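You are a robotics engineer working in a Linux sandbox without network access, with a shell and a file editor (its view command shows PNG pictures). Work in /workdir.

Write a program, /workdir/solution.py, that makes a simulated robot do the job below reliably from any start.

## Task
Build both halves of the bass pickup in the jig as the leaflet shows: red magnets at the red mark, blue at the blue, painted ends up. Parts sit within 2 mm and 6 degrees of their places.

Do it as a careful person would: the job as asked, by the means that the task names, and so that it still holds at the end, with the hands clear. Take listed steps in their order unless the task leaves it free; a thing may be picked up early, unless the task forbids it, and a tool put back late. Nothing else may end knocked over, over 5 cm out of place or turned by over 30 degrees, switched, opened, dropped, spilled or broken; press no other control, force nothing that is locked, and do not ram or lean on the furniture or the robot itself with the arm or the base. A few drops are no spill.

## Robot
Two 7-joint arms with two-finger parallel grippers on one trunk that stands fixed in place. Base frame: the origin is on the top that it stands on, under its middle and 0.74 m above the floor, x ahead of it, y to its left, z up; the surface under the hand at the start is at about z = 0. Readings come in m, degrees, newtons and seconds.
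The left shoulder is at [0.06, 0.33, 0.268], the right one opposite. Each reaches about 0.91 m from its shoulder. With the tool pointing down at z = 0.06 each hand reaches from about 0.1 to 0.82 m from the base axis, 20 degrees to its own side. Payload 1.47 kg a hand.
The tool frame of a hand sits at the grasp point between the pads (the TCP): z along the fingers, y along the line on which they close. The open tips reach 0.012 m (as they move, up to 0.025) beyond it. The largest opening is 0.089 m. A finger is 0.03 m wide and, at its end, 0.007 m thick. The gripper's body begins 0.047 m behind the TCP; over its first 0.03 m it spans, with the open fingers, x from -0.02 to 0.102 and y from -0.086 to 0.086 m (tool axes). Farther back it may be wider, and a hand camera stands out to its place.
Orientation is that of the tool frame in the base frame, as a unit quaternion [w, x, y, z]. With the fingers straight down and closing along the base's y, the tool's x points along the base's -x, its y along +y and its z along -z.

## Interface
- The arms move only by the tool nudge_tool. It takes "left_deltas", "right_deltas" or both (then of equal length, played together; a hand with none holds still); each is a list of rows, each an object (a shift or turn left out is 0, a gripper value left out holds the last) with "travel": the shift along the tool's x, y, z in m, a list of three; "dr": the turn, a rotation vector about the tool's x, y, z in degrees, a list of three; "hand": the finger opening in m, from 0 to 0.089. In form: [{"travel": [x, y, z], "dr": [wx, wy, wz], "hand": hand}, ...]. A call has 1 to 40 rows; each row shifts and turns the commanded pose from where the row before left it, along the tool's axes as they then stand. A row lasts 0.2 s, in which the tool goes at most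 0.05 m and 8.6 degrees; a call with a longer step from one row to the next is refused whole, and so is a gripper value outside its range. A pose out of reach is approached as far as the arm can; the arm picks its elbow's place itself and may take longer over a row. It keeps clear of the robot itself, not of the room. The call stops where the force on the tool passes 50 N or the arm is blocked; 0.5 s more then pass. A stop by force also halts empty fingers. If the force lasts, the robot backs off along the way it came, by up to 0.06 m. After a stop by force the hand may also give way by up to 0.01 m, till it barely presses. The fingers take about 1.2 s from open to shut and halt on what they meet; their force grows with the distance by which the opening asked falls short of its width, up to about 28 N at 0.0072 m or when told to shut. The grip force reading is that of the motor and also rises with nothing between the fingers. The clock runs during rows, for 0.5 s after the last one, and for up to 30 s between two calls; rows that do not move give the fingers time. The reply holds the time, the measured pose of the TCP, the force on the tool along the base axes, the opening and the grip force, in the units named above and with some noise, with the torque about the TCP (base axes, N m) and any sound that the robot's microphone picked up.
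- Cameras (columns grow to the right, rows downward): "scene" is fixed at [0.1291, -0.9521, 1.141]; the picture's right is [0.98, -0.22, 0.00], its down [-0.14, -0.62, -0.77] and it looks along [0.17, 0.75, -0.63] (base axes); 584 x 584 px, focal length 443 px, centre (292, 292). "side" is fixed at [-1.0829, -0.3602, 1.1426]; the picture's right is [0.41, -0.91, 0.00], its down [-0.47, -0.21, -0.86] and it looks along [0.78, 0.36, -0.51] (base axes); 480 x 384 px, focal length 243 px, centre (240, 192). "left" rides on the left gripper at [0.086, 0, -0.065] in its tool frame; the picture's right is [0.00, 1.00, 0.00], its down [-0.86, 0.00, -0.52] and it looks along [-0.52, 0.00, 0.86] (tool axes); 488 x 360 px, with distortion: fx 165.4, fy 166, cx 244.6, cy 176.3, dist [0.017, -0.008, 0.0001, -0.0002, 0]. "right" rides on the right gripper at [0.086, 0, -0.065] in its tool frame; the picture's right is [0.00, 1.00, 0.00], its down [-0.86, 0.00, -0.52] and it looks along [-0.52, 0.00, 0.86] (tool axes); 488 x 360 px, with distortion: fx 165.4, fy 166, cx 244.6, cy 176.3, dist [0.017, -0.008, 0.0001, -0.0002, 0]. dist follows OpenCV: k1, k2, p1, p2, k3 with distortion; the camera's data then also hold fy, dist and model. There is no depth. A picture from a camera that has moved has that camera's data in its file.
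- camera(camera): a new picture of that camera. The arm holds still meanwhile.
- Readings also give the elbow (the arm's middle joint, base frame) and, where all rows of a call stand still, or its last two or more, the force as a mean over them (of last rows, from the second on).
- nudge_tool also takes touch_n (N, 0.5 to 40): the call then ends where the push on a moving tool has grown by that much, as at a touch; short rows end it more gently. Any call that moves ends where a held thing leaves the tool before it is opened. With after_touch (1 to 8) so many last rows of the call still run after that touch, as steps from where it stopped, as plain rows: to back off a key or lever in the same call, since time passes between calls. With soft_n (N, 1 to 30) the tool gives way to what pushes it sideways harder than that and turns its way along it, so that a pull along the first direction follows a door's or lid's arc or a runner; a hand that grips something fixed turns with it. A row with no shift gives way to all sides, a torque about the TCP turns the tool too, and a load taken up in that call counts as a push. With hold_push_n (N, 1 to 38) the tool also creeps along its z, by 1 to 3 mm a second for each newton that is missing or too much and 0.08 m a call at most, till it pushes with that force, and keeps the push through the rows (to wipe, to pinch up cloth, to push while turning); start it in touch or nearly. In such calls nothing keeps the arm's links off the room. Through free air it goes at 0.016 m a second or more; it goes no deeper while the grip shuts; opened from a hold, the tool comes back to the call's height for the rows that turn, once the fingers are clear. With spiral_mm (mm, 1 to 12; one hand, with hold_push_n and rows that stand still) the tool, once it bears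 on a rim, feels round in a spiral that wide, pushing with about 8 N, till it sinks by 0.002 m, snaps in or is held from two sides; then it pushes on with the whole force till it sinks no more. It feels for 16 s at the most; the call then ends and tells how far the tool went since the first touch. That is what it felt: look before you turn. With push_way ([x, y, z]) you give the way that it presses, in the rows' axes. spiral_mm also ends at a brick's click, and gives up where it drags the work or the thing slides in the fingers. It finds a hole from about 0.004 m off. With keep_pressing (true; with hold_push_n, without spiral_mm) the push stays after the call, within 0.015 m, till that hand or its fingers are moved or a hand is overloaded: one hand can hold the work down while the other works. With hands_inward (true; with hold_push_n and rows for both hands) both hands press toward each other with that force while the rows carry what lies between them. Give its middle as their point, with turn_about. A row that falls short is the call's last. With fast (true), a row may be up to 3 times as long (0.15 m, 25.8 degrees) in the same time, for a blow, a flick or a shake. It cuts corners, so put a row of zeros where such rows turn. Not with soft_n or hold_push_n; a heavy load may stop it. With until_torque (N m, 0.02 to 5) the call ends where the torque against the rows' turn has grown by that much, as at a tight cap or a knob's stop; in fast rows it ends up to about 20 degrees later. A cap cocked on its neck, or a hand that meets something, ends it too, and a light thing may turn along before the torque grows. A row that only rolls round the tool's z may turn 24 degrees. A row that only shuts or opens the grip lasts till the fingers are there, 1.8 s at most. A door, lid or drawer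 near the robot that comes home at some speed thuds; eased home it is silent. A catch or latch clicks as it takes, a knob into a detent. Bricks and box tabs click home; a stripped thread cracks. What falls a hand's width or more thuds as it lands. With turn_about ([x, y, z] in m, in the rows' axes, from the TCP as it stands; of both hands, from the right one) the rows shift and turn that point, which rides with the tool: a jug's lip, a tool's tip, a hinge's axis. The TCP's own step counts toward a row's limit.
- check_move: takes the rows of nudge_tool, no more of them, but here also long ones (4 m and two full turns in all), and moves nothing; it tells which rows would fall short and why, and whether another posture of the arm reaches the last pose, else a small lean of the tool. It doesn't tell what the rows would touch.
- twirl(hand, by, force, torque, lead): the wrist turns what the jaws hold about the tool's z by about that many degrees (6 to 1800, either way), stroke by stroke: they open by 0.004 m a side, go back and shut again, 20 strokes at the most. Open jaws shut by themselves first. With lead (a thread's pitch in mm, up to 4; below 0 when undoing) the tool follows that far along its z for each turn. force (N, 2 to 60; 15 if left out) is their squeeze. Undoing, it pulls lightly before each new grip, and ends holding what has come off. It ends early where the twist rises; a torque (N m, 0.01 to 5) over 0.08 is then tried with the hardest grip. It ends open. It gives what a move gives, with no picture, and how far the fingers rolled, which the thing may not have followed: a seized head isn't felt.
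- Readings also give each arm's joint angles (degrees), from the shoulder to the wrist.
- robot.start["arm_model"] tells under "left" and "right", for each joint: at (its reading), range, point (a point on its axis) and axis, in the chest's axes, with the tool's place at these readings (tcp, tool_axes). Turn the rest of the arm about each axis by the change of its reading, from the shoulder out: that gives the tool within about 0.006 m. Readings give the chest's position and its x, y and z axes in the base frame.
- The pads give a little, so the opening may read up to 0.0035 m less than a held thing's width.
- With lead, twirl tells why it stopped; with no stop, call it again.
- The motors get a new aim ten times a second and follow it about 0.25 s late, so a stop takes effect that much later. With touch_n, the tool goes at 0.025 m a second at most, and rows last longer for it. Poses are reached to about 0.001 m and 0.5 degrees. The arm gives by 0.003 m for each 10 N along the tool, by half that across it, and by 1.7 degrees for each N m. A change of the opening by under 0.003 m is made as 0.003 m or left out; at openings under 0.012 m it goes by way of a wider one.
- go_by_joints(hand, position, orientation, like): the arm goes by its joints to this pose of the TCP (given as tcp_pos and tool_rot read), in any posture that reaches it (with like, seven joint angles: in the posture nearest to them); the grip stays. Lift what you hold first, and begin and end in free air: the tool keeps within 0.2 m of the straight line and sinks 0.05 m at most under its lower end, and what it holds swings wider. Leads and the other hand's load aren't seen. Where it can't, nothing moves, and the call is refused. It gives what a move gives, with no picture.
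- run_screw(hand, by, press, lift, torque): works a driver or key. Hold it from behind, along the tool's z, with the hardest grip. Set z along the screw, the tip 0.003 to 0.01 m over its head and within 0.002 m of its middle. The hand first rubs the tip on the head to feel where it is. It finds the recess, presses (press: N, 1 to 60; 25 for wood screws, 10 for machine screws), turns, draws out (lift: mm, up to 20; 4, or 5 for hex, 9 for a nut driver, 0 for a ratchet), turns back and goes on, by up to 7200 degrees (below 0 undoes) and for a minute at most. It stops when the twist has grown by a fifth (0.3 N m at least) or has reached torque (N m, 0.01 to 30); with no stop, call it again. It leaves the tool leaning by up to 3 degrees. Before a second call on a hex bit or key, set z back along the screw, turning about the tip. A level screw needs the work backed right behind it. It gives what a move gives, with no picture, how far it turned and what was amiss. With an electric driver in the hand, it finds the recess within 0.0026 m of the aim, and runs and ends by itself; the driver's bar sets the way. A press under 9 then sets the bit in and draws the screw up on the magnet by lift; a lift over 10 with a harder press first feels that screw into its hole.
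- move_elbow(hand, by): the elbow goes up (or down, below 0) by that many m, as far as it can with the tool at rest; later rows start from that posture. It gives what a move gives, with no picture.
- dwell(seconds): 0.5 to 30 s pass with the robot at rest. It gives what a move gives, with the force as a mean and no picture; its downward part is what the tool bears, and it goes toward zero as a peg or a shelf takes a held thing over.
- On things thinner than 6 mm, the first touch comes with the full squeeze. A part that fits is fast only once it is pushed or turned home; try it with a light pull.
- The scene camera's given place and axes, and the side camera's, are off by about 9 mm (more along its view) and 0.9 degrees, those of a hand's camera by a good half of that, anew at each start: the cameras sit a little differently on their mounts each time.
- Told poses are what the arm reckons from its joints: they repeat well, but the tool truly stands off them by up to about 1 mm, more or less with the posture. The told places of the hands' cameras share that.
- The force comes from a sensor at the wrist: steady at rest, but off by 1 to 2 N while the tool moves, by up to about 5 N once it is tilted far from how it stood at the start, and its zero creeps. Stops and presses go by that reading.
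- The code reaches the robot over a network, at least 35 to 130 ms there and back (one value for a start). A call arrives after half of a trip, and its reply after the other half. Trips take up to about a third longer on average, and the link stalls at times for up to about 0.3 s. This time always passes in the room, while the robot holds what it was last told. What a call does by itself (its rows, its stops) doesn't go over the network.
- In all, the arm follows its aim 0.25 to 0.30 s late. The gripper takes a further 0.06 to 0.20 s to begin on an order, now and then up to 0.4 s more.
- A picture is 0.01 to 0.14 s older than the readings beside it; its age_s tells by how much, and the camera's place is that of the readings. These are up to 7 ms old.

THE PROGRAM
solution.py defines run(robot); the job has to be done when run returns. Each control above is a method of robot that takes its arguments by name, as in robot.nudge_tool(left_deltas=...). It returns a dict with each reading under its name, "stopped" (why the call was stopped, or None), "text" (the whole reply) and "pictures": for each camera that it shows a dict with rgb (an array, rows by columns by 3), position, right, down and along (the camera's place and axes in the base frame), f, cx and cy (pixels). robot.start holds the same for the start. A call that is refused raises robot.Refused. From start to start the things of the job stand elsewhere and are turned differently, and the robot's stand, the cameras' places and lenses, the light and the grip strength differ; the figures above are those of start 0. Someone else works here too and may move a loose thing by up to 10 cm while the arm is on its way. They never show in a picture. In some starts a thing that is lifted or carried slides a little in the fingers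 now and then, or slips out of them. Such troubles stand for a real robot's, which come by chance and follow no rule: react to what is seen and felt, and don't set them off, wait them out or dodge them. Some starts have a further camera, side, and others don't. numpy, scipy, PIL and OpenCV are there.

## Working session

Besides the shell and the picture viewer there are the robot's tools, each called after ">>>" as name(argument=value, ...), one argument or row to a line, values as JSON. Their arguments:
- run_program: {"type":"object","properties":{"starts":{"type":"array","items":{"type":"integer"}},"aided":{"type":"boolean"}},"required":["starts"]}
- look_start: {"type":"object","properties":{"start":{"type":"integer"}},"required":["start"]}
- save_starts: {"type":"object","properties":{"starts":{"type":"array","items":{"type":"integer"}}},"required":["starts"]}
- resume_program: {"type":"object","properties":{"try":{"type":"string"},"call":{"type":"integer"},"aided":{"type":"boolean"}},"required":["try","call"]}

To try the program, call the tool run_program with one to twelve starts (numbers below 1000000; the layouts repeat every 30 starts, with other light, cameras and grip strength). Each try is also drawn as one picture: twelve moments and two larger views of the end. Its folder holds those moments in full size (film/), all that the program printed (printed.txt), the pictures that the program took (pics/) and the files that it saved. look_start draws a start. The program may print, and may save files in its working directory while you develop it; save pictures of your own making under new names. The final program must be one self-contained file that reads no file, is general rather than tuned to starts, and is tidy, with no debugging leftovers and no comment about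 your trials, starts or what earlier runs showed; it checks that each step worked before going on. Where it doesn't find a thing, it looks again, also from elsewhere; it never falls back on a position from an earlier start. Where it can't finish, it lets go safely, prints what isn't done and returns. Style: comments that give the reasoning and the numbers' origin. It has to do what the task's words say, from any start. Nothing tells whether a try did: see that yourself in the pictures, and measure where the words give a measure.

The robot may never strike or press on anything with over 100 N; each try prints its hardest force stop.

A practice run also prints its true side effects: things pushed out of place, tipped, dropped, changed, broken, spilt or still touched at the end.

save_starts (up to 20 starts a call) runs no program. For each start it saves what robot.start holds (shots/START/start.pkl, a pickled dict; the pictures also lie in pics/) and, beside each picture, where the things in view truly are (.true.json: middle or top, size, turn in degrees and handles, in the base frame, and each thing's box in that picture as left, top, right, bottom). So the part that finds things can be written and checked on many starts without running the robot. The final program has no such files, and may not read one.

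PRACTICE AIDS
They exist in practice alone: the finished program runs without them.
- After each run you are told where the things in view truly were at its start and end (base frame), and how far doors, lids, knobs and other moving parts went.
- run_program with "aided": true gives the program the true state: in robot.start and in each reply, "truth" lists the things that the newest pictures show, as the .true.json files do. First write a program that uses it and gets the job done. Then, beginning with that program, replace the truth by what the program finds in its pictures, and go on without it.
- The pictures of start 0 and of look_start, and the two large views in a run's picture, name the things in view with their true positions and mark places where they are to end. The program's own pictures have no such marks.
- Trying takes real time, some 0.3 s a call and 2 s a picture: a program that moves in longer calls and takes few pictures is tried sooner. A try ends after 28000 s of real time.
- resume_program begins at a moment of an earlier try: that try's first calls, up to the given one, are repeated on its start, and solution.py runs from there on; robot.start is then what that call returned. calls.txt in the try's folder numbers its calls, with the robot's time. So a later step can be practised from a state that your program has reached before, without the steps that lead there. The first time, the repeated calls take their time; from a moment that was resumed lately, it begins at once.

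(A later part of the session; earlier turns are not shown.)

```bash
cd /workdir && cat src/c_view.py
```

```text
# --------------------------------------------------------------------------- pictures

class View:
    """One picture of a hand's camera, with the geometry that goes with it."""

    def __init__(self, picture, arm):
        self.arm, self.tool = arm, arm.pose
        self.rgb = picture["rgb"].astype(np.float32)
        self.focal = np.array([picture["f"], picture.get("fy", picture["f"])])
        self.centre = np.array([picture["cx"], picture["cy"]])
        self.dist = np.array(picture.get("dist", np.zeros(5)))
        u, _, vt = np.linalg.svd(np.transpose([picture[k] for k in ("right", "down", "along")]))
        # The picture's own position is rounded to 1 mm; the tool's reading is ten times finer.
        self.told = Pose(self.tool(arm.eye), u @ vt)
        # What blocks the view, as boxes (a frame and two corners): each finger and its knuckle.
        half, tip = arm.opening / 2, tip_reach(arm.opening)
        self.blinds = [(self.tool, [-0.0158, side * (half + 0.3 * MM), -0.06], [0.0158, side * (half + thick), end])
                       for side in (1, -1) for thick, end in ((0.011, tip + 0.5 * MM), (0.045, tip - 0.036))]

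    def past(self, things, margin):
        """The same view, for whatever shows past some things."""
        view = copy.copy(self)
        view.blinds = self.blinds + [(thing.pose, corners(thing.kind).min(0) - margin,
                                      corners(thing.kind).max(0) + margin) for thing in things]
        return view

    def camera(self, mount=None):
        return self.told.varied(self.arm.mount if mount is None else mount)

    def project(self, points, mount=None):
        camera = self.camera(mount)
        local = (np.asarray(points) - camera.p) @ camera.R
        flat = np.clip(local[..., :2] / np.maximum(local[..., 2:], 1e-4), -2.2, 2.2)
        x, y = flat[..., 0], flat[..., 1]
        k1, k2, p1, p2, k3 = self.dist
        r2 = np.minimum(x * x + y * y, 4.0)
        radial = 1 + r2 * (k1 + r2 * (k2 + r2 * k3))
        bent = np.stack([x * radial + 2 * p1 * x * y + p2 * (r2 + 2 * x * x),
                         y * radial + 2 * p2 * x * y + p1 * (r2 + 2 * y * y)], -1)
        return bent * self.focal + self.centre

    def rays(self, pixels):
        matrix = np.diag([*self.focal, 1.0])
        matrix[:2, 2] = self.centre
        flat = cv2.undistortPoints(np.reshape(pixels, (-1, 1, 2)).astype(float), matrix, self.dist)
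        return np.c_[flat[:, 0], np.ones(len(flat))] @ self.camera().R.T

    def on_level(self, pixels, z):
        """Where the pixels' rays meet the level z."""
        origin, rays = self.camera().p, self.rays(pixels)
        return origin + rays * ((z - origin[2]) / np.minimum(rays[:, 2:], -1e-6))

    def sample(self, pixels, image=None):
        image = self.rgb if image is None else image
        grid = np.asarray(pixels, np.float32).reshape(-1, pixels.shape[-2], 2)
        values = cv2.remap(image, grid, None, cv2.INTER_CUBIC, borderMode=cv2.BORDER_REPLICATE)
        return values.reshape(pixels.shape[:-1] + image.shape[2:])

    def sees(self, points):
        """Which points lie in the picture and are not hidden."""
        pixels = self.project(points)
        height, width = self.rgb.shape[:2]
        seen = (pixels.min(-1) > 4) & (pixels[..., 0] < width - 5) & (pixels[..., 1] < height - 75)
        for frame, *ends in self.blinds:
            eye = frame.inv()(self.camera().p)
            way = frame.inv()(points) - eye
            way[abs(way) < 1e-9] = 1e-9
            a, b = ((corner - eye) / way for corner in ends)
            enter, leave = np.minimum(a, b).max(-1), np.maximum(a, b).min(-1)
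            seen &= (enter > leave) | (enter > 1)
        return seen


# --------------------------------------------------------------------------- fitting outlines

# Colour keys: the weights for red, green and blue under which a shape is brighter than
# what lies around it. ANY takes an edge between any two colours.
ANY = np.zeros(3)
DARK = -np.ones(3) / np.sqrt(3)
PAINT = {"red": unit([1.0, -1.45, 0.45]), "blue": unit([0.35, -1.35, 1.0])}


def edges(points, tangents, inside, key):
    """Samples of an outline, one to a row: place, direction, a point inside, colour key."""
    points = np.asarray(points, float)
    return np.hstack([np.broadcast_to(part, points.shape) for part in (points, tangents, inside, key)])


def oblong(length, width, key, middle=(0, 0, 0), corner=3 * MM):
    """The straight sides of a level rectangle, sampled every 2.5 mm."""
    sides = []
    for along, across, span, reach in ((0, 1, length, width), (1, 0, width, length)):
        steps = np.linspace(corner - span / 2, span / 2 - corner, int(span / 0.0025) - 1)
        for sign in (1, -1):
            points = np.outer(steps, np.eye(3)[along]) + np.eye(3)[across] * sign * reach / 2
            sides.append(edges(points + middle, np.eye(3)[along], middle, key))
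    return np.vstack(sides)


def arc(middle, radius, key, start=0.0, span=2 * np.pi, count=16, inside=None):
    angle = start + span * (np.arange(count) + 0.5) / count
    cos, sin = np.cos(angle), np.sin(angle)
    return edges(np.c_[cos, sin, 0 * cos] * radius + middle, np.c_[-sin, cos, 0 * cos],
                 middle if inside is None else inside, key)


def find_edges(view, pose, outline, reach, swell):
    """For each visible sample: its place, the edge pixel found within `reach` px across the
    outline (grown by `swell` px), the direction across, and whether there was an edge at all."""
    outline = outline[view.sees(pose(outline[:, :3]))]
    points, keys = outline[:, :3], outline[:, 9:]
    if not len(points):
        return points, np.zeros((0, 2)), np.zeros((0, 2)), np.zeros(0, bool)
    pixels = view.project(pose(points))
    along = view.project(pose(points + outline[:, 3:6] * 1e-4)) - pixels
    along /= np.maximum(np.linalg.norm(along, axis=1, keepdims=True), 1e-9)
    across = along[:, ::-1] * [1, -1]
    across *= np.sign(((pixels - view.project(pose(outline[:, 6:9]))) * across).sum(1))[:, None]
    pixels = pixels + across * swell
    steps = np.arange(-reach - 1, reach + 1.01, 0.25)
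    lines = pixels[:, None] + across[:, None] * steps[:, None]
    profile = sum(view.sample(lines + k * along[:, None]) for k in (-0.7, 0, 0.7)) / 3
    slope = ndimage.gaussian_filter1d(profile, 2.0, axis=1, order=1) * 4
    strength = np.where(keys.any(1)[:, None], -(slope * keys[:, None]).sum(2),
                        np.linalg.norm(slope, axis=2))
    peaks = (strength == ndimage.maximum_filter1d(strength, 3, axis=1)) & (abs(steps) <= reach)
    best = np.clip((strength * peaks * np.exp(-(steps / reach) ** 2)).argmax(1), 1, len(steps) - 2)
    rows = np.arange(len(points))
    a, b, c = (strength[rows, best + k] for k in (-1, 0, 1))
    offset = steps[best] + 0.125 * np.clip((a - c) / np.minimum(a - 2 * b + c, -1e-9), -1, 1)
    found = peaks[rows, best] & (b > 2.5)       # grain alone gives up to 2 levels a pixel
    return points, pixels + across * offset[:, None], across, found


def leeway(x=0.0, y=0.0, z=0.0, roll=0.0, pitch=0.0, yaw=0.0, swell=0.0):
    """How far a pose may be off along and about its own axes, in mm and degrees, and by how
    many pixels the thing may look larger or smaller all round."""
    return np.maximum(np.r_[np.array([x, y, z]) * MM, np.radians([roll, pitch, yaw]), swell], 1e-7)


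MOUNT_LEEWAY = leeway(6, 6, 6, 0.6, 0.6, 0.6)[:6]       # the makers' figures for a hand's camera
BLEED = 0.6     # in a soft picture, a bright bench eats up to a pixel into a magnet's paint


def fit(views, shape, guess, loose, reaches=(4, 2.5, 1.5, 1.5), calibrate=False):
    """The pose at which a shape's outline lies best on the edges in the views.

    `shape(eye)` gives the outline as seen from a point in its own frame. With `calibrate`
    the camera's mount is solved for, too. The pose gets a `match`: the share of the visible
    outline that lies within 0.8 px of an edge, and `seen`: the share that is visible."""
    arm = views[0].arm
    scale = np.r_[loose, MOUNT_LEEWAY] if calibrate else loose
    state = np.r_[np.zeros(7), arm.mount / MOUNT_LEEWAY] if calibrate else np.zeros(7)

    def misfit(state, pairs):
        change, swell, mount = np.split(state * scale, [6, 7])
        pose, mount = guess.varied(change), mount if calibrate else None
        return swell + np.concatenate([((view.project(pose(points), mount) - pixels) * across).sum(1)
                                       for view, (points, pixels, across, _) in zip(views, pairs)])

    for reach in reaches:
        pose, swell = guess.varied((state * scale)[:6]), state[6] * scale[6]
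        outlines = [shape(pose.inv()(view.camera().p)) for view in views]
        pairs = [find_edges(view, pose, outline, reach, swell) for view, outline in zip(views, outlines)]
        found = np.concatenate([pair[3] for pair in pairs])
        error = misfit(state, pairs)
        slopes = np.transpose([(misfit(state + step * 1e-6 / scale, pairs) - error) * size / 1e-6
                               for step, size in zip(np.eye(len(state)), scale)])
        change = np.zeros(len(state))
        for tolerance in np.geomspace(reach, max(0.35, reach / 5), 5):
            # Stray edges weigh little. Neighbouring samples share their errors, so each
            # counts as good to 0.6 px only, though it scatters by 0.2.
            weight = found / (1 + ((error + slopes @ change) / tolerance) ** 2) / 0.6 ** 2
            change = -np.linalg.solve(slopes.T @ (slopes * weight[:, None]) + np.eye(len(state)),
                                      slopes.T @ (error * weight) + state)
        state = state + change
        if calibrate:
            arm.mount = state[7:] * MOUNT_LEEWAY
    pose = guess.varied((state * scale)[:6])
    pose.match = np.sum(found & (abs(misfit(state, pairs)) < 0.8)) / max(len(found), 1)
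    pose.seen = len(found) / sum(map(len, outlines))
    return pose


# --------------------------------------------------------------------------- the things
# Sizes in m, measured by triangulation. A thing's frame has its origin in the middle of its
# top face (for a magnet: of its painted end), z up and x along its length.

COLOURS = ("red", "blue")
SIZE = {"plate": (0.056, 0.026, 0.002), "coil": (0.056, 0.026, 0.016), "cover": (0.061, 0.031, 0.014),
        "jig": (0.190, 0.130, 0.018), "stand": (0.140, 0.096, 0.018),
        "bracket": (0.012, 0.034, 0.005),
        "red": (0.008, 0.008, 0.020), "blue": (0.008, 0.008, 0.020)}
JIG_TOP, BOARD_TOP, STAND_HOLE_FLOOR = SIZE["jig"][2], 0.008, 0.012
BRACKETS = np.array([[x, 0, SIZE["bracket"][2]] for x in (-0.026, 0.026)])    # from a nest's middle
NEST = {"red": np.array([-0.040, 0.022, 0]), "blue": np.array([0.040, -0.022, 0])}
MARK = {"red": np.array([-0.040, 0.051, 0]), "blue": np.array([0.040, -0.051, 0])}
MARK_SIZE = (0.062, 0.014)
HOLES = np.outer([-0.018, -0.006, 0.006, 0.018], [1, 0, 0])
HOLE_RADIUS = {"coil": 0.0041, "cover": 0.0044}
STAND_HOLES = np.array([[x, y, 0] for x in (-0.048, -0.016, 0.016, 0.048) for y in (-0.026, 0.026)])
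MAGNET_RADIUS, MAGNET_LENGTH = 0.004, 0.020
BAND = (0.001, 0.0045)      # the paint's full width lies this far below the chamfered end
CAP = -UP * np.mean(BAND)

OUTLINE = {
    "jig": np.vstack([oblong(*MARK_SIZE, PAINT[c], MARK[c] + 0.3 * MM * UP, 1.5 * MM) for c in COLOURS]),
    "plate": oblong(0.0555, 0.0256, ANY),       # its edges are rounded off a little
    **{kind: oblong(*SIZE[kind][:2], ANY) for kind in ("coil", "cover", "stand")},
}


def flat_shape(kind, holes=()):
    """The outline of a thing's top face, with those of its four holes that are open."""
    outline = np.vstack([OUTLINE[kind], *(arc(hole, HOLE_RADIUS[kind], DARK) for hole in holes)])
    return lambda eye: outline


def magnet_shape(colour, body=False):
    """The outline of a magnet's painted end and, with `body`, of its bare steel too."""
    def shape(eye):
        facing = np.arctan2(eye[1], eye[0])
        near, far = facing - np.pi / 2, facing + np.pi / 2
        key = PAINT[colour]
        parts = [arc(-UP * BAND[0], MAGNET_RADIUS, key, far if eye[2] > 0 else near, np.pi, 10, CAP),
                 arc(-UP * BAND[1], MAGNET_RADIUS, key, near, np.pi, 10, CAP)]
        for side in (near, far):
            rim = np.array([np.cos(side), np.sin(side), 0]) * MAGNET_RADIUS
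            parts.append(edges(rim - np.outer(np.linspace(*BAND, 3), UP), UP, CAP, key))
            if body:
                parts.append(edges(rim - np.outer(np.linspace(0.35, 0.9, 8), UP * MAGNET_LENGTH), UP, CAP, ANY))
        if body:
            parts.append(arc(-UP * (MAGNET_LENGTH - BAND[0]), MAGNET_RADIUS, ANY,
                             far if eye[2] < -MAGNET_LENGTH else near, np.pi, 6, CAP))
        return np.vstack(parts)
    return shape


def loose_shape(kind, body=False):
    if kind in COLOURS:
        return magnet_shape(kind, body)
    return flat_shape(kind, HOLES if kind in HOLE_RADIUS else ())


class Thing:
    def __init__(self, kind, pose):
        self.kind, self.pose = kind, pose

    @property
    def lies(self):
        """Whether it is a magnet on its side."""
        return bool(self.kind in COLOURS and self.pose.tilt > 45)


def corners(kind):
    return np.array(list(itertools.product((-0.5, 0.5), (-0.5, 0.5), (-1, 0)))) * SIZE[kind]


class Box:
    """The upright box round a thing, squared up with its longest level side."""

    def __init__(self, kind, pose):
        self.axes = about_z(heading(pose.R[:, np.argmax(np.hypot(*pose.R[:2]) * SIZE[kind])]))
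        points = pose(corners(kind)) @ self.axes
        self.low, self.high = points.min(0), points.max(0)
        self.bottom, self.top = self.low[2], self.high[2]

    def distance(self, points):
        """How far points lie beside the box, seen from above; below 0 within it."""
        local = (np.atleast_2d(points) @ self.axes)[:, :2]
        beyond = np.maximum(self.low[:2] - local, local - self.high[:2])
        return np.linalg.norm(beyond.clip(0), axis=1) + beyond.max(1).clip(None, 0)

    def filling(self):
        """Points all over its underside, 4 mm apart at most."""
        x, y = (np.linspace(a, b, int((b - a) / 0.004) + 2) for a, b in zip(self.low[:2], self.high[:2]))
        return np.array(list(itertools.product(x, y, [self.bottom]))) @ self.axes.T
```

```bash
cd /workdir && cat src/d_find.py
```

```text
# --------------------------------------------------------------------------- finding things

def paintedness(rgb, colour):
    """About 0.5 on the paint and below 0.1 on wood, copper, brass and anything grey."""
    r, g, b = np.moveaxis(rgb, -1, 0)
    if colour == "red":
        return (r - g - 1.5 * np.maximum(g - b, 0)) / (r + 15)
    return (b - np.maximum(r, g) / 2 - r / 2) / (b + 15)


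def label_pixels(view):
    """The middles of the jig's red and blue labels in a picture, or None."""
    found = {colour: [] for colour in COLOURS}
    # Bluish light tints the brackets beside the blue label, and glare pales both labels.
    for colour, threshold in itertools.product(COLOURS, (0.3, 0.2, 0.4, 0.14)):
        mask = ndimage.binary_closing(paintedness(view.rgb, colour) > threshold, iterations=2)
        blobs = ndimage.label(mask)[0]
        for index in np.flatnonzero(np.bincount(blobs.ravel()) > 60)[1:]:
            points = view.on_level(np.argwhere(blobs == index)[:, ::-1], JIG_TOP)[:, :2] / MM
            middle, sides, _ = cv2.minAreaRect(points.astype(np.float32))
            # Before the camera is calibrated, sizes may be off by a fifth.
            if np.allclose(sorted(sides, reverse=True), np.divide(MARK_SIZE, MM), rtol=0.2, atol=2):
                found[colour].append(np.r_[np.multiply(middle, MM), JIG_TOP])
    apart = np.linalg.norm(MARK["red"] - MARK["blue"])
    for pair in itertools.product(*found.values()):
        if abs(np.linalg.norm(pair[0] - pair[1]) / apart - 1) < 0.2:
            return view.project(np.array(pair))
    return None


def jig_in(view):
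    """The jig's rough pose from one picture, or None."""
    pixels = label_pixels(view)
    if pixels is None:
        return None
    red, blue = view.on_level(pixels, JIG_TOP)
    return Pose((red + blue) / 2, about_z(heading(blue - red) - heading(MARK["blue"])))


def calibrate_on(views, jig):
    """Solve for the jig's pose and the camera's mount from pictures at several turns of
    the hand: first by the labels' middles, then by their edges."""
    sightings = [(view, label_pixels(view)) for view in views]
    loose = leeway(20, 20, 0, 0, 0, 5)

    def misfit(state):
        marks = jig.varied(state[:6] * loose[:6])(list(MARK.values()))
        return np.concatenate([state, *((view.project(marks, state[6:] * MOUNT_LEEWAY) - pixels).ravel()
                                        for view, pixels in sightings if pixels is not None)])

    state = least_squares(misfit, np.zeros(12), loss="soft_l1", f_scale=2).x
    views[0].arm.mount = state[6:] * MOUNT_LEEWAY
    return fit(views, flat_shape("jig"), jig.varied(state[:6] * loose[:6]), loose,
               (6, 4, 3, 2, 1.5, 1.5), calibrate=True)


def nearest_views(views, point, count=3):
    """The views that see a point from closest by. They are all of one arm, since the two
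    arms' readings differ by a millimetre or two."""
    views = sorted(views, key=lambda view: (not view.sees(np.array([point]))[0],
                                            np.linalg.norm(view.told.p - point)))
    return [view for view in views if view.arm is views[0].arm][:count]


def colour_at(views, points):
    """The median colour at some points, in the first of the views that sees half of them."""
    for view in views:
        seen = view.sees(points)
        if seen.mean() >= 0.5:
            return np.median(view.sample(view.project(points[seen])), axis=0)
    return np.zeros(3)


class EdgeMap:
    """The edges in all views, laid on one level of the bench and sorted by direction.
    What really lies at that level adds up from view to view; the rest is smeared out."""

    CELL, SECTORS = 2 * MM, 8

    def __init__(self, views, z):
        eyes = np.array([view.told.p[:2] for view in views])
        self.z, self.corner = z, eyes.min(0) - 0.2
        x, y = (np.arange(a, b, self.CELL) for a, b in zip(self.corner, eyes.max(0) + 0.2))
        grid = np.stack(np.meshgrid(x, y, [z], indexing="ij"), -1)[:, :, 0]
        total, weights = 0, 1e-3
        for view in views:
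            picture = view.sample(view.project(grid))
            dx, dy = (cv2.Sobel(picture, -1, *order) / 8 for order in ((0, 1), (1, 0)))
            slopes = np.array([np.linalg.norm(dx * np.cos(a) + dy * np.sin(a), axis=2)
                               for a in np.arange(self.SECTORS) * np.pi / self.SECTORS])
            slopes = np.maximum(slopes - np.roll(slopes, self.SECTORS // 2, axis=0), 0)
            slopes = ndimage.maximum_filter(slopes, (1, 2, 2))
            way = view.told.p - grid
            weight = ndimage.binary_erosion(view.sees(grid), iterations=2) * (
                way[..., 2] / np.linalg.norm(way, axis=2)) ** 4      # steep views are the sharp ones
            total, weights = total + slopes / (slopes + 8) * weight, weights + weight
        self.strength = (total / np.maximum(weights, 0.1)).astype(np.float32)

    def oblongs(self, length, width, count):
        """The best poses for a rectangle of that size, each with a `score` from 0 to 1."""
        outline = oblong(length, width, ANY)
        side = np.round(np.array([heading(np.cross(t, UP) * np.sign(np.cross(t, UP) @ p))
                                  for p, t in zip(outline[:, :3], outline[:, 3:6])])) % 360
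        pad = int(np.hypot(length, width) / 2 / self.CELL) + 1
        padded = np.pad(self.strength, ((0, 0), (pad, pad), (pad, pad)))
        rows, columns = self.strength.shape[1:]
        best, best_yaw = np.zeros((2, rows, columns), np.float32)
        for yaw in np.arange(0, 180, np.degrees(1.2 / pad)):
            sides = []
            for facing in np.unique(side):
                points = outline[side == facing, :3]
                points = points[np.linspace(0, len(points) - 1, 8).astype(int)] @ about_z(yaw).T
                plane = padded[round((facing + yaw) / 180 * self.SECTORS) % self.SECTORS]
                sides.append(sum(plane[i:i + rows, j:j + columns] for i, j in
                                 np.round(points[:, :2] / self.CELL).astype(int) + pad) / 8)
            score = (sum(sides) / 4 + np.minimum.reduce(sides)) / 2    # all four sides have to show
            best_yaw[score > best] = yaw
            best = np.maximum(best, score)
        peaks = np.argwhere((best == ndimage.maximum_filter(best, 7)) & (best > 0.2))
        poses = []
        for i, j in sorted(peaks, key=lambda peak: -best[tuple(peak)])[:count]:
            poses.append(Pose([*(self.corner + (np.array([i, j]) - 0.5) * self.CELL), self.z], about_z(best_yaw[i, j])))
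            poses[-1].score = best[i, j]
        return poses


def bench_picture(view, z, cell=MM):
    """The steep part of a view as a map of the level z: its points, colours and what is seen."""
    steps = np.arange(-1, 1, cell / (view.told.p[2] - z)) * (view.told.p[2] - z) * 1.1
    grid = np.stack(np.meshgrid(view.told.p[0] + steps, view.told.p[1] + steps, [z]), -1)[:, :, 0]
    return grid, view.sample(view.project(grid)), view.sees(grid)


def spots(image, radius, threshold):
    """Indices of the round bright spots in an image: where it curves down in every direction."""
    xx, xy, yy = (ndimage.gaussian_filter(image, 0.6 * radius, order) * (0.6 * radius) ** 2
                  for order in ((2, 0), (1, 1), (0, 2)))
    roundness = -(xx + yy) / 2 - np.hypot((xx - yy) / 2, xy)
    return np.argwhere((roundness == ndimage.maximum_filter(roundness, 5)) & (roundness > threshold))


def hole_rows(view):
    """Rows of four evenly spaced dark holes: the pixels of each row's middle and of its ends."""
    grid, colours, seen = bench_picture(view, 0.02)
    holes = np.array([grid[i, j] for i, j in spots(-np.log(colours.mean(2).clip(0) + 10), 4, 0.04)
                      if seen[i, j]]).reshape(-1, 3)
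    rows = []
    for a, b in itertools.combinations(holes, 2):
        if 0.027 < np.linalg.norm(b - a) < 0.045:       # 36 mm, seen at a slant or at another level
            inner = [np.linalg.norm(holes - (a + (b - a) * t), axis=1).min() for t in (1 / 3, 2 / 3)]
            if max(inner) < 2 * MM:
                rows.append(view.project(np.array([(a + b) / 2, a, b])))
    return rows


def paint_spots(view, colour, jig):
    """The pixels of lone spots of paint as large as a magnet's end. The lettering breaks
    the jig's label up into such spots, so the label is left out."""
    grid, colours, seen = bench_picture(view, JIG_TOP)
    seen &= (abs(jig.inv()(grid) - MARK[colour])[..., :2] > np.divide(MARK_SIZE, 2) + 2 * MM).any(-1)
    paint = paintedness(colours.clip(0), colour)
    ring = np.round(arc(0 * UP, 9, ANY)[:, :2]).astype(int)
    found = []
    for i, j in spots(np.maximum(paint, -0.1), 4, 0.03):
        around = paint[tuple(np.clip(ring + [i, j], 0, len(paint) - 1).T)]
        # A quarter of the ring round it may touch the paint of its neighbours.
        if seen[i, j] and paint[i, j] > 0.12 and np.sort(around)[-5] < 0.5 * paint[i, j]:
            found.append(view.project(grid[i, j])[None])
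    return found


def triangulate(views, sightings):
    """Points on the bench that two or more views agree on. `sightings` holds for each view a
    list of pixel arrays, whose first pixel counts. Yields each point and who saw it."""
    rays = [(view, pixels, view.camera().p, unit(view.rays(pixels[0])[0]))
            for view, seen in zip(views, sightings) for pixels in seen]
    squashes = [np.eye(3) - np.outer(ray[3], ray[3]) for ray in rays]

    def meet(group):
        point = np.linalg.solve(sum(squashes[i] for i in group),
                                sum(squashes[i] @ rays[i][2] for i in group))
        return point, max(np.linalg.norm(squashes[i] @ (point - rays[i][2])) for i in group)

    groups = []
    for pair in itertools.combinations(range(len(rays)), 2):
        a, b = (rays[i] for i in pair)
        if a[0] is not b[0] and a[3] @ b[3] < 0.97:      # rays under 14 degrees apart tell no height
            point, miss = meet(pair)
            if miss < 1.5 * MM and -0.003 < point[2] < 0.057:
                group = [i for i, ray in enumerate(rays)
                         if np.linalg.norm(squashes[i] @ (point - ray[2])) < 3 * MM]
                groups.append((-len({rays[i][0] for i in group}), miss, group))
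    taken = set()
    for _, _, group in sorted(groups):
        if taken.isdisjoint(group):
            taken.update(group)
            yield meet(group)[0], [rays[i][:2] for i in group]


def best_fit(views, shape, guesses, loose):
    """The best of the fits from several first guesses; a nearly perfect one ends the search."""
    poses = []
    for guess in guesses:
        poses.append(fit(views, shape, guess, loose))
        if poses[-1].match > 0.93:
            break
    return max(poses, key=lambda pose: pose.match)


def around(pose, spread=3 * MM):
    """First guesses that together catch a thing within 5 mm of a pose."""
    return [pose.shifted([x * spread, y * spread, 0]) for x in (0, -1, 1) for y in (0, -1, 1)]


def fit_flat(views, kind, guess):
    """A plate, coil or cover lies level, unless it fits clearly better leaning on an edge."""
    shape, level = loose_shape(kind), guess.levelled()
    pose = best_fit(views, shape, around(level), leeway(3, 3, 2, 0, 0, 4))
    if pose.match > 0.93:
        return pose
    leans = [level.varied(np.radians([0, 0, 0, *lean, 0])) for lean in ((18, 0), (-18, 0), (0, 12), (0, -12))]
    leaning = best_fit(views, shape, [guess, *leans], leeway(2, 2, 2, 12, 12, 4))
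    return leaning if leaning.match > pose.match + 0.1 else pose


def distinct(things, apart, least):
    """Of things found twice, the better match counts."""
    kept = []
    for thing in sorted(things, key=lambda thing: -thing.pose.match):
        if thing.pose.match > least and all(np.hypot(*(thing.pose.p - other.pose.p)[:2]) > apart for other in kept):
            kept.append(thing)
    return kept


def kind_by_colour(view, pose):
    """What a face is made of. Brass has under half as much blue as green, though a highlight
    whitens much of it; a coil is much darker than the bench, a cover brighter."""
    points = pose([[x, y, 0] for x in np.linspace(-0.024, 0.024, 9) for y in (-0.008, 0.008)])
    r, g, b = view.sample(view.project(points)).T
    if np.mean((b < 0.5 * g) & (g > 0.6 * r) & view.sees(points)) > 0.3:
        return "plate"
    return "cover" if colour_at([view], points).mean() > 0.8 * np.median(view.rgb) else "coil"


def find_holed(views):
    """Coils and covers."""
    things = []
    for middle, seers in triangulate(views, [hole_rows(view) for view in views]):
        view, pixels = min(seers, key=lambda seer: np.linalg.norm(seer[0].told.p - middle))
        a, b = view.on_level(pixels[1:], middle[2])
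        guess = Pose(middle, about_z(heading(b - a)))
        kind = kind_by_colour(view, guess)
        if kind != "plate":
            things.append(Thing(kind, fit_flat(nearest_views(views, middle), kind, guess)))
    return distinct(things, 0.02, 0.45)


def find_plates(views):
    """Plates lie on their risers or, once dropped, on the bench, the board or the jig."""
    things = []
    for z in (0.003, 0.010, 0.019):
        for guess in EdgeMap(views, z).oblongs(*SIZE["plate"][:2], 12):
            close = nearest_views(views, guess.p)
            face = guess([[x, y, 0] for x in (-0.02, -0.006, 0.006, 0.02) for y in (-0.006, 0, 0.006)])
            # Brass has under half as much blue as green; a highlight whitens it in one view only.
            if any(b < 0.45 * g and g > 0.6 * r for r, g, b in (colour_at([view], face) for view in close)):
                things.append(Thing("plate", fit_flat(close, "plate", guess)))
    return distinct(things, 0.02, 0.45)


def find_stand(views):
    """The magnets' stand: an oblong of its size that is browner and darker than the bench."""
    for guess in EdgeMap(views, SIZE["stand"][2]).oblongs(*SIZE["stand"][:2], 6):
        close = nearest_views(views, guess.p)
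        r, g, b = colour_at(close, guess(STAND_HOLES * [1, 0.3, 1]))
        if r > 1.1 * g and g > b and g < 0.85 * colour_at(close, guess(OUTLINE["stand"][:, :3] * 1.25))[1]:
            pose = fit(close, flat_shape("stand"), guess, leeway(3, 3, 2, 0, 0, 3))
            if pose.match > 0.5:
                return pose.at_height(SIZE["stand"][2])
    return None


def lying(cap, direction):
    """A magnet that lies with its paint at `cap`, pointing along a heading; its x points up."""
    axes = about_z(direction) @ about_y(90) @ about_z(180)
    return Pose(cap - axes @ CAP, axes)


def fit_lying(views, colour, cap):
    """The steel lies where a stripe beside the paint differs from both of its sides."""
    stripe = np.array([[[0, y, -d] for d in np.linspace(0.008, 0.018, 6)] for y in (0, 0.0062, -0.0062)])

    def contrast(pose):
        middle, left, right = np.concatenate([view.sample(view.project(pose(stripe))) for view in views], 1)
        return np.minimum(*(np.linalg.norm(middle - side, axis=1) for side in (left, right))).mean()

    guess = max((lying(cap, direction) for direction in range(0, 360, 6)), key=contrast)
    return fit(views, magnet_shape(colour, True), guess, leeway(0, 1.5, 1.5, 6, swell=BLEED), (2.5, 1.5, 1.5))


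def find_magnets(views, colour, jig, floor_under):
    """A survey's heights are good to 3 mm. That tells a magnet that stands (paint 17 mm above
    its floor) from one that lies (4 mm) and from those printed on the leaflet."""
    things = []
    for cap, seers in triangulate(views, [paint_spots(view, colour, jig) for view in views]):
        close = nearest_views([view for view, _ in seers], cap)
        pose = fit(close, magnet_shape(colour), Pose(cap - CAP), leeway(2, 2, 2, swell=BLEED), (2, 1.5, 1.5))
        r, g, _ = colour_at(close, arc(cap * [1, 1, 0] + UP * BOARD_TOP, 0.012, ANY)[:, :3])
        floor = max(floor_under(pose.p), BOARD_TOP if g > 1.3 * r else 0)      # the board is green
        height = pose(CAP)[2] - floor
        if -0.003 < height < 0.011:
            things.append(Thing(colour, fit_lying(close, colour, np.r_[cap[:2], floor + MAGNET_RADIUS])))
        elif 0.011 <= height < 0.023:
            match, pose = pose.match, pose.at_height(floor + MAGNET_LENGTH)
            pose.match = match
            things.append(Thing(colour, pose))
    return distinct(things, 0.005, 0.35)
```

```bash
cd /workdir && cat src/e_plan.py
```

```text
# --------------------------------------------------------------------------- ways to hold things

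# How far the finger tips go below a thing's top. On a plate they pass its underside by 2 mm;
# on a magnet they leave 11 mm free, of which 6 go into the coil before it is let go.
DEPTH = {"plate": 0.004, "coil": 0.010, "cover": 0.009, "red": 0.009, "blue": 0.009}
FINGER_EDGE = 0.015     # half a finger's width
AT_EDGE = 0.0105        # this far from a finger's middle, a magnet is flush with its edge
OVER_EDGE = 0.0125      # held this far out, a magnet may touch a wall and the fingers still pass


class Grip:
    """`held` is the thing's pose in the tool, `width` what the jaws span, `room` their gap on
    either side before they shut. `drawback` counts against it when grips are compared."""

    def __init__(self, held, width, room, drawback):
        self.held, self.width, self.drawback = held, width, drawback
        self.opening = width + 2 * room
        # What the fingers sweep as they shut; they thicken from 7 mm by 1 mm in 9.
        self.fingers = np.array([[x, side * y, tip_reach(width) - up]
                                 for x in np.linspace(-FINGER_EDGE, FINGER_EDGE, 7) for side in (1, -1)
                                 for up in (0.001, 0.008, 0.016, 0.028)
                                 for y in np.linspace(width / 2 + MM, self.opening / 2 + 0.007 + up / 9, 3)])


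def from_above(kind, along=0.0, room=0.005, drawback=0.0, endwise=False, lean=0):
    """A grip on an upright thing, which sits `along` toward the camera's side of the fingers.
    With a `lean` above 0 that side goes down, and the wrist goes with it."""
    width = SIZE[kind][0 if endwise else 1]
    axes = about_y(lean) @ pointing_down(90 * endwise).T
    return Grip(Pose([along, 0, tip_reach(width) - DEPTH[kind]], axes), width, room, drawback + abs(lean) / 4)


def on_its_side(direction, along, room=0.005, drawback=0.0, lean=0):
    """A grip on a lying magnet. The tips aim 1.5 mm below its underside, to stop on the floor."""
    width = MAGNET_LENGTH if direction % 180 else 2 * MAGNET_RADIUS
    axes = about_y(lean) @ about_z(direction) @ about_y(90)
    lowest = np.sign(lean) * FINGER_EDGE
    middle = [lowest, 0, tip_reach(width)] + about_y(lean) @ [along - lowest, 0, -MAGNET_RADIUS - 1.5 * MM]
    return Grip(Pose(middle + axes[:, 2] * MAGNET_LENGTH / 2, axes), width, room, drawback + abs(lean) / 4)


def on_its_end(colour, lean, room=0.005, drawback=0.0):
    """A grip on an upright magnet's top that leaves it in the camera's view."""
    return from_above(colour, AT_EDGE - DEPTH[colour] * np.tan(np.radians(lean)), room, drawback, lean=lean)


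def grips_for(thing, to_slot, floor):
    """A lean takes the wrist away from an arm's column. It spoils the view and the hold, so
    steep ones, and any on a coil or cover, only serve to fetch a thing to a spare place."""
    kind, grips = thing.kind, []
    leans = () if to_slot else (15, -15, 27, -27)
    for room, tight in ((0.005, 0), (0.0025, 2)):
        if thing.lies and to_slot:      # its painted end stands 12 mm clear, for the other hand to take
            grips += [on_its_side(0, 0.017, room, tight)]
        elif thing.lies:
            for direction, odd in ((0, 0), (90, 1), (180, 0)):
                grips += [on_its_side(direction, along, room, tight + odd) for along in (0, OVER_EDGE, -OVER_EDGE)]
                grips += [on_its_side(direction, np.sign(lean) * OVER_EDGE, room, tight + odd, lean) for lean in leans]
        elif kind in COLOURS:
            grips += [on_its_end(kind, lean, room, tight) for lean in (0, 12, 24)]
            grips += [from_above(kind, along, room, tight + odd)        # the fingers hide those at the far edge
                      for along, odd in ((0, 1), (-AT_EDGE, 3), (OVER_EDGE, 3), (-OVER_EDGE, 6))]
            grips += [from_above(kind, AT_EDGE + MM, room, tight + 3, lean=12)]
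        elif kind == "plate":
            grips += [from_above(kind, np.sign(lean) * FINGER_EDGE, room, tight, lean=lean) for lean in leans or (15, -15)]
        else:
            grips += [from_above(kind, np.sign(lean) * AT_EDGE, room + MM, tight + 4 * endwise, endwise, lean)
                      for lean in leans for endwise in (False, True)]
        # Off its riser, level tips ride up over a plate; only leaning ones bite, with their corners.
        if kind in HOLE_RADIUS or (kind == "plate" and thing.pose.p[2] - max(floor, BOARD_TOP) > 0.006):
            grips += [from_above(kind, along, room + MM, tight + odd, endwise)
                      for along, endwise, odd in ((0, False, 0), (0.012, False, 1), (-0.012, False, 2), (0, True, 4))]
    return grips


def clearance(points, boxes):
    """The least gap between some points and the boxes that stand higher than they are."""
    return min(box.distance(points[points[:, 2] < box.top]).min(initial=1.0) for box in boxes) if boxes else 1.0


# The corners of the gripper's body and of its camera, and the camera's underside with 5 mm to spare.
HAND = np.array([[0.102, 0, -0.047], [0.102, 0, -0.09], *([x, y, -0.047] for x in (-0.02, 0.02) for y in (-0.07, 0.07))])
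CAMERA = np.array([[x, y, -0.042] for x in np.linspace(0.06, 0.102, 6) for y in np.linspace(-0.03, 0.03, 7)])


def strain(arm, tool):
    """How awkward a tool pose is for an arm: 0 is easy, 10 is at the limit."""
    def excess(value, scale):
        return (max(value, 0) / scale) ** 2

    # By check_move, the wrist gets from 0.17 to 0.72 m from its own column and to within 0.13 m
    # of the other one; the hand's corners get to within 0.09 m of either.
    reach, to_other = (np.linalg.norm(tool.backed(WRIST).p[:2] - arm.column * [1, side]) for side in (1, -1))
    hand = tool(HAND)
    to_columns = min(np.linalg.norm(hand[:, :2] - arm.column * [1, side], axis=1).min() for side in (1, -1))
    if not 0.18 < reach < 0.71 or to_other < 0.14 or to_columns < 0.09 or abs(arm.roll(tool)) > ROLL_LIMIT:
        return np.inf
    # The leaflet stands right behind the work and leans back by 0.73 m for each m of height.
    toward_leaflet = (hand[:, 0] - 0.73 * hand[:, 2]).max()
    return (excess(0.23 - reach, 0.015) + excess(reach - 0.66, 0.02) + excess(0.18 - to_other, 0.013)
            + excess(0.125 - to_columns, 0.012) + excess(toward_leaflet - 0.37, 0.02)
            + excess(0.05 - hand[:, 2].min(), 0.008) + excess(abs(arm.roll(tool)) - 160, 7))


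class Plan:
    def __init__(self, cost, arm, thing, grip, pose):
        self.cost, self.arm, self.thing, self.grip, self.pose = cost, arm, thing, grip, pose


# --------------------------------------------------------------------------- the bench

# For each kind: how high its top ends above the jig; how far above that it first meets a
# rim (the brackets, the coil's face, the magnets' ends); and how far above it is let go.
TOP = {"plate": 0.002, "coil": 0.018, "cover": 0.020, "red": 0.022, "blue": 0.022}
RIM = {"plate": 0.005, "coil": 0.003, "cover": 0.016, "red": 0.016, "blue": 0.016}
LET_GO = {"plate": 0.002, "coil": 0.0, "cover": 0.0, "red": 0.010, "blue": 0.010}
SPARE_SPOTS = ([0.045, 0.035, 0], [-0.045, -0.035, 0])      # the jig's two bare quarters


class Slot:
    """A part's place. It is `tried` once a part was held over it, and `buried` once the next
    layer is on, which both hides the part and keeps it there."""

    def __init__(self, kind, half, hole=np.zeros(3)):
        self.kind, self.half, self.hole = kind, half, hole
        self.filled = self.tried = self.buried = False

    def __str__(self):
        part = f"{self.kind} magnet" if self.kind in COLOURS else self.kind
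        return f"a {part} at the {self.half} mark"


class Bench:
    """What is known to stand where, and which hand and grip suit a move best."""

    def __init__(self, arms):
        self.arms, self.jig, self.stand, self.loose = arms, None, None, []
        self.coils = {half: Pose(NEST[half]) for half in COLOURS}      # where they sit in their nests
        self.failed = []        # arms and tool poses that did not work out
        self.ghosts = []        # where a close look did not find what a survey had
        # The leaflet's order: plates, coils, red magnets, blue magnets, covers.
        self.slots = [*(Slot(kind, half) for kind in ("plate", "coil") for half in COLOURS),
                      *(Slot(half, half, hole) for half in COLOURS for hole in HOLES),
                      *(Slot("cover", half) for half in COLOURS)]

    def place_of(self, slot):
        """A slot in the jig's frame. Magnets and covers follow the coil, which has some play."""
        base = Pose(NEST[slot.half]) if slot.kind == "plate" else self.coils[slot.half]
        return base @ Pose(slot.hole + UP * TOP[slot.kind])

    def open_holes(self, half):
        return [slot.hole for slot in self.slots if slot.kind == half and not slot.filled]

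    def missing(self):
        return [slot for slot in self.slots if not slot.filled]

    def seated(self):
        return [Thing(slot.kind, self.jig @ self.place_of(slot)) for slot in self.slots if slot.filled]

    def fill(self, slot):
        slot.filled = True
        for earlier in self.slots[:self.slots.index(slot)]:
            earlier.buried |= earlier.half == slot.half and earlier.kind != slot.kind

    def fixtures(self):
        boxes = [Box("jig", self.jig), *([Box("stand", self.stand)] if self.stand else [])]
        boxes += [Box("bracket", self.jig @ Pose(nest + end)) for nest in NEST.values() for end in BRACKETS]
        return boxes + [Box(thing.kind, thing.pose) for thing in self.seated()]

    def floor_under(self, point):
        """The height of what a magnet at this point would rest on."""
        holes = [(self.stand(STAND_HOLES), STAND_HOLE_FLOOR)] if self.stand else []
        holes += [(self.jig(self.coils[half](HOLES)), JIG_TOP + TOP["plate"]) for half in COLOURS
                  if any(slot.filled for slot in self.slots if (slot.kind, slot.half) == ("coil", half))]
        for places, floor in holes:
            if np.linalg.norm((places - point)[:, :2], axis=1).min() < MAGNET_RADIUS and point[2] < floor + 0.024:
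                return floor
        return max([0, *(box.top for box in self.fixtures() if box.distance(point)[0] < MM and box.top < point[2])])

    def others(self, thing):
        return [Box(other.kind, other.pose) for other in self.loose if other is not thing]

    def turnings(self, thing):
        """The poses that are the same to a thing's shape; a magnet's start square to the nearest wall."""
        if thing.kind in COLOURS and not thing.lies:
            wall = min(self.fixtures(), key=lambda box: abs(box.distance(thing.pose.p)[0]))
            return [Pose(thing.pose.p, wall.axes).spun(degrees) for degrees in range(0, 360, 15)]
        return [thing.pose] if thing.lies else [thing.pose, thing.pose.spun(180)]

    def vacant(self, thing, poses):
        """Those of the poses at which nothing loose lies in the thing's way."""
        others = self.others(thing)
        return [pose for pose in poses if clearance(Box(thing.kind, pose).filling() + UP * MM, others) > MM]

    def ways_in(self, thing, slot):
        """The poses at which a thing can be let go in a slot."""
        place = self.jig @ self.place_of(slot)
        return [pose.raised(LET_GO[slot.kind]) for pose in self.vacant(thing, [place, place.spun(180)])]

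    def spare_places(self, thing):
        poses = []
        for spot in SPARE_SPOTS:
            for degrees in range(0, 360, 30 if thing.kind in COLOURS else 180):
                if thing.lies:
                    cap = about_z(degrees)[:, 0] * MAGNET_LENGTH / 3 + UP * MAGNET_RADIUS
                    poses.append(self.jig @ lying(spot + cap, degrees))
                else:
                    poses.append(self.jig @ Pose(spot + UP * SIZE[thing.kind][2], about_z(degrees)))
        return self.vacant(thing, poses)

    def easiest(self, arm, grip, thing, poses):
        """The least cost at which a hand holds a thing at one of several poses, and that pose."""
        def effort(tool):
            repeats = sum(who is arm and np.linalg.norm(tool.p - failed.p) < 0.008 and angle_between(tool, failed) < 18
                          for who, failed in self.failed)
            return strain(arm, tool) + angle_between(arm.aim, tool) / 300 + 8 * repeats

        others, fixtures, best = self.others(thing), self.fixtures(), (np.inf, None)
        tools = [pose @ grip.held.inv() for pose in poses]
        for cost, pose, tool in sorted(zip(map(effort, tools), poses, tools), key=lambda entry: entry[0]):
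            if cost < best[0]:
                points = tool(np.vstack([grip.fingers, CAMERA]))        # the floor merely stops the tips
                points[:, 2] = np.maximum(points[:, 2], Box(thing.kind, pose).bottom + 1.5 * MM)
                # A survey is good to 2 mm, and landing on a fixture does no harm.
                loose, fixed = clearance(points, others) / MM, clearance(points, fixtures) / MM
                cost += max(5 - min(loose, fixed), 0) ** 2 / 2 if loose > 0 and fixed > -2 else np.inf
                if cost < best[0] and arm.can_descend_to(tool):
                    best = cost, pose
        return best

    def taking_grip(self, arm, magnet, slot):
        """The least cost at which a hand that is passed a magnet puts it in, and its grip."""
        targets = self.ways_in(magnet, slot)
        return min(((self.easiest(arm, grip, magnet, targets)[0] + grip.drawback, grip)
                    for grip in (on_its_end(magnet.kind, lean) for lean in (0, 12))), key=lambda entry: entry[0])

    def plans(self, thing, slot, busy):
        """Each way to bring a thing to a slot or, without a slot, to a spare place."""
        targets = self.ways_in(thing, slot) if slot else self.spare_places(thing)
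        grips = grips_for(thing, slot, self.floor_under(thing.pose.p + UP * 0.004))
        for (arm, other), grip in itertools.product(itertools.permutations(self.arms), grips):
            cost, pose = self.easiest(arm, grip, thing, self.turnings(thing))
            if pose is not None:
                placing = self.taking_grip(other, thing, slot) if thing.lies and slot else self.easiest(arm, grip, thing, targets)
                cost += placing[0] + grip.drawback + (arm is not busy) + 3 * (1 - thing.pose.match)
                if cost < np.inf:
                    yield Plan(cost, arm, thing, grip, pose)

    def best_plan(self, slot, busy):
        """The easiest move that fills a slot. If there is none, or only a poor one, a move
        that sets something aside (once): what lies on the nest, else a part or its neighbour."""
        def near(point):
            return [thing for thing in self.loose if Box(thing.kind, thing.pose).distance(point)[0] < 0.035]

        parts = [thing for thing in self.loose if thing.kind == slot.kind]
        if not parts:
            raise Setback(f"nothing was found for {slot}")
        direct = [plan for thing in parts for plan in self.plans(thing, slot, busy)]
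        best = min(direct, key=lambda plan: plan.cost, default=None)
        if best and best.cost < 25:
            return best, slot
        for things in (near(self.jig(NEST[slot.half])), parts, [t for part in parts for t in near(part.pose.p)]):
            movable = [thing for thing in things
                       if np.linalg.norm((self.jig(SPARE_SPOTS) - thing.pose.p)[:, :2], axis=1).min() > 0.015]
            aside = min((plan for thing in movable for plan in self.plans(thing, None, busy)),
                        key=lambda plan: plan.cost, default=None)
            if aside and (not best or aside.cost < best.cost - 10):
                return aside, None
        if not best:
            raise Setback(f"no hand can get at the part for {slot}")
        return best, slot
```

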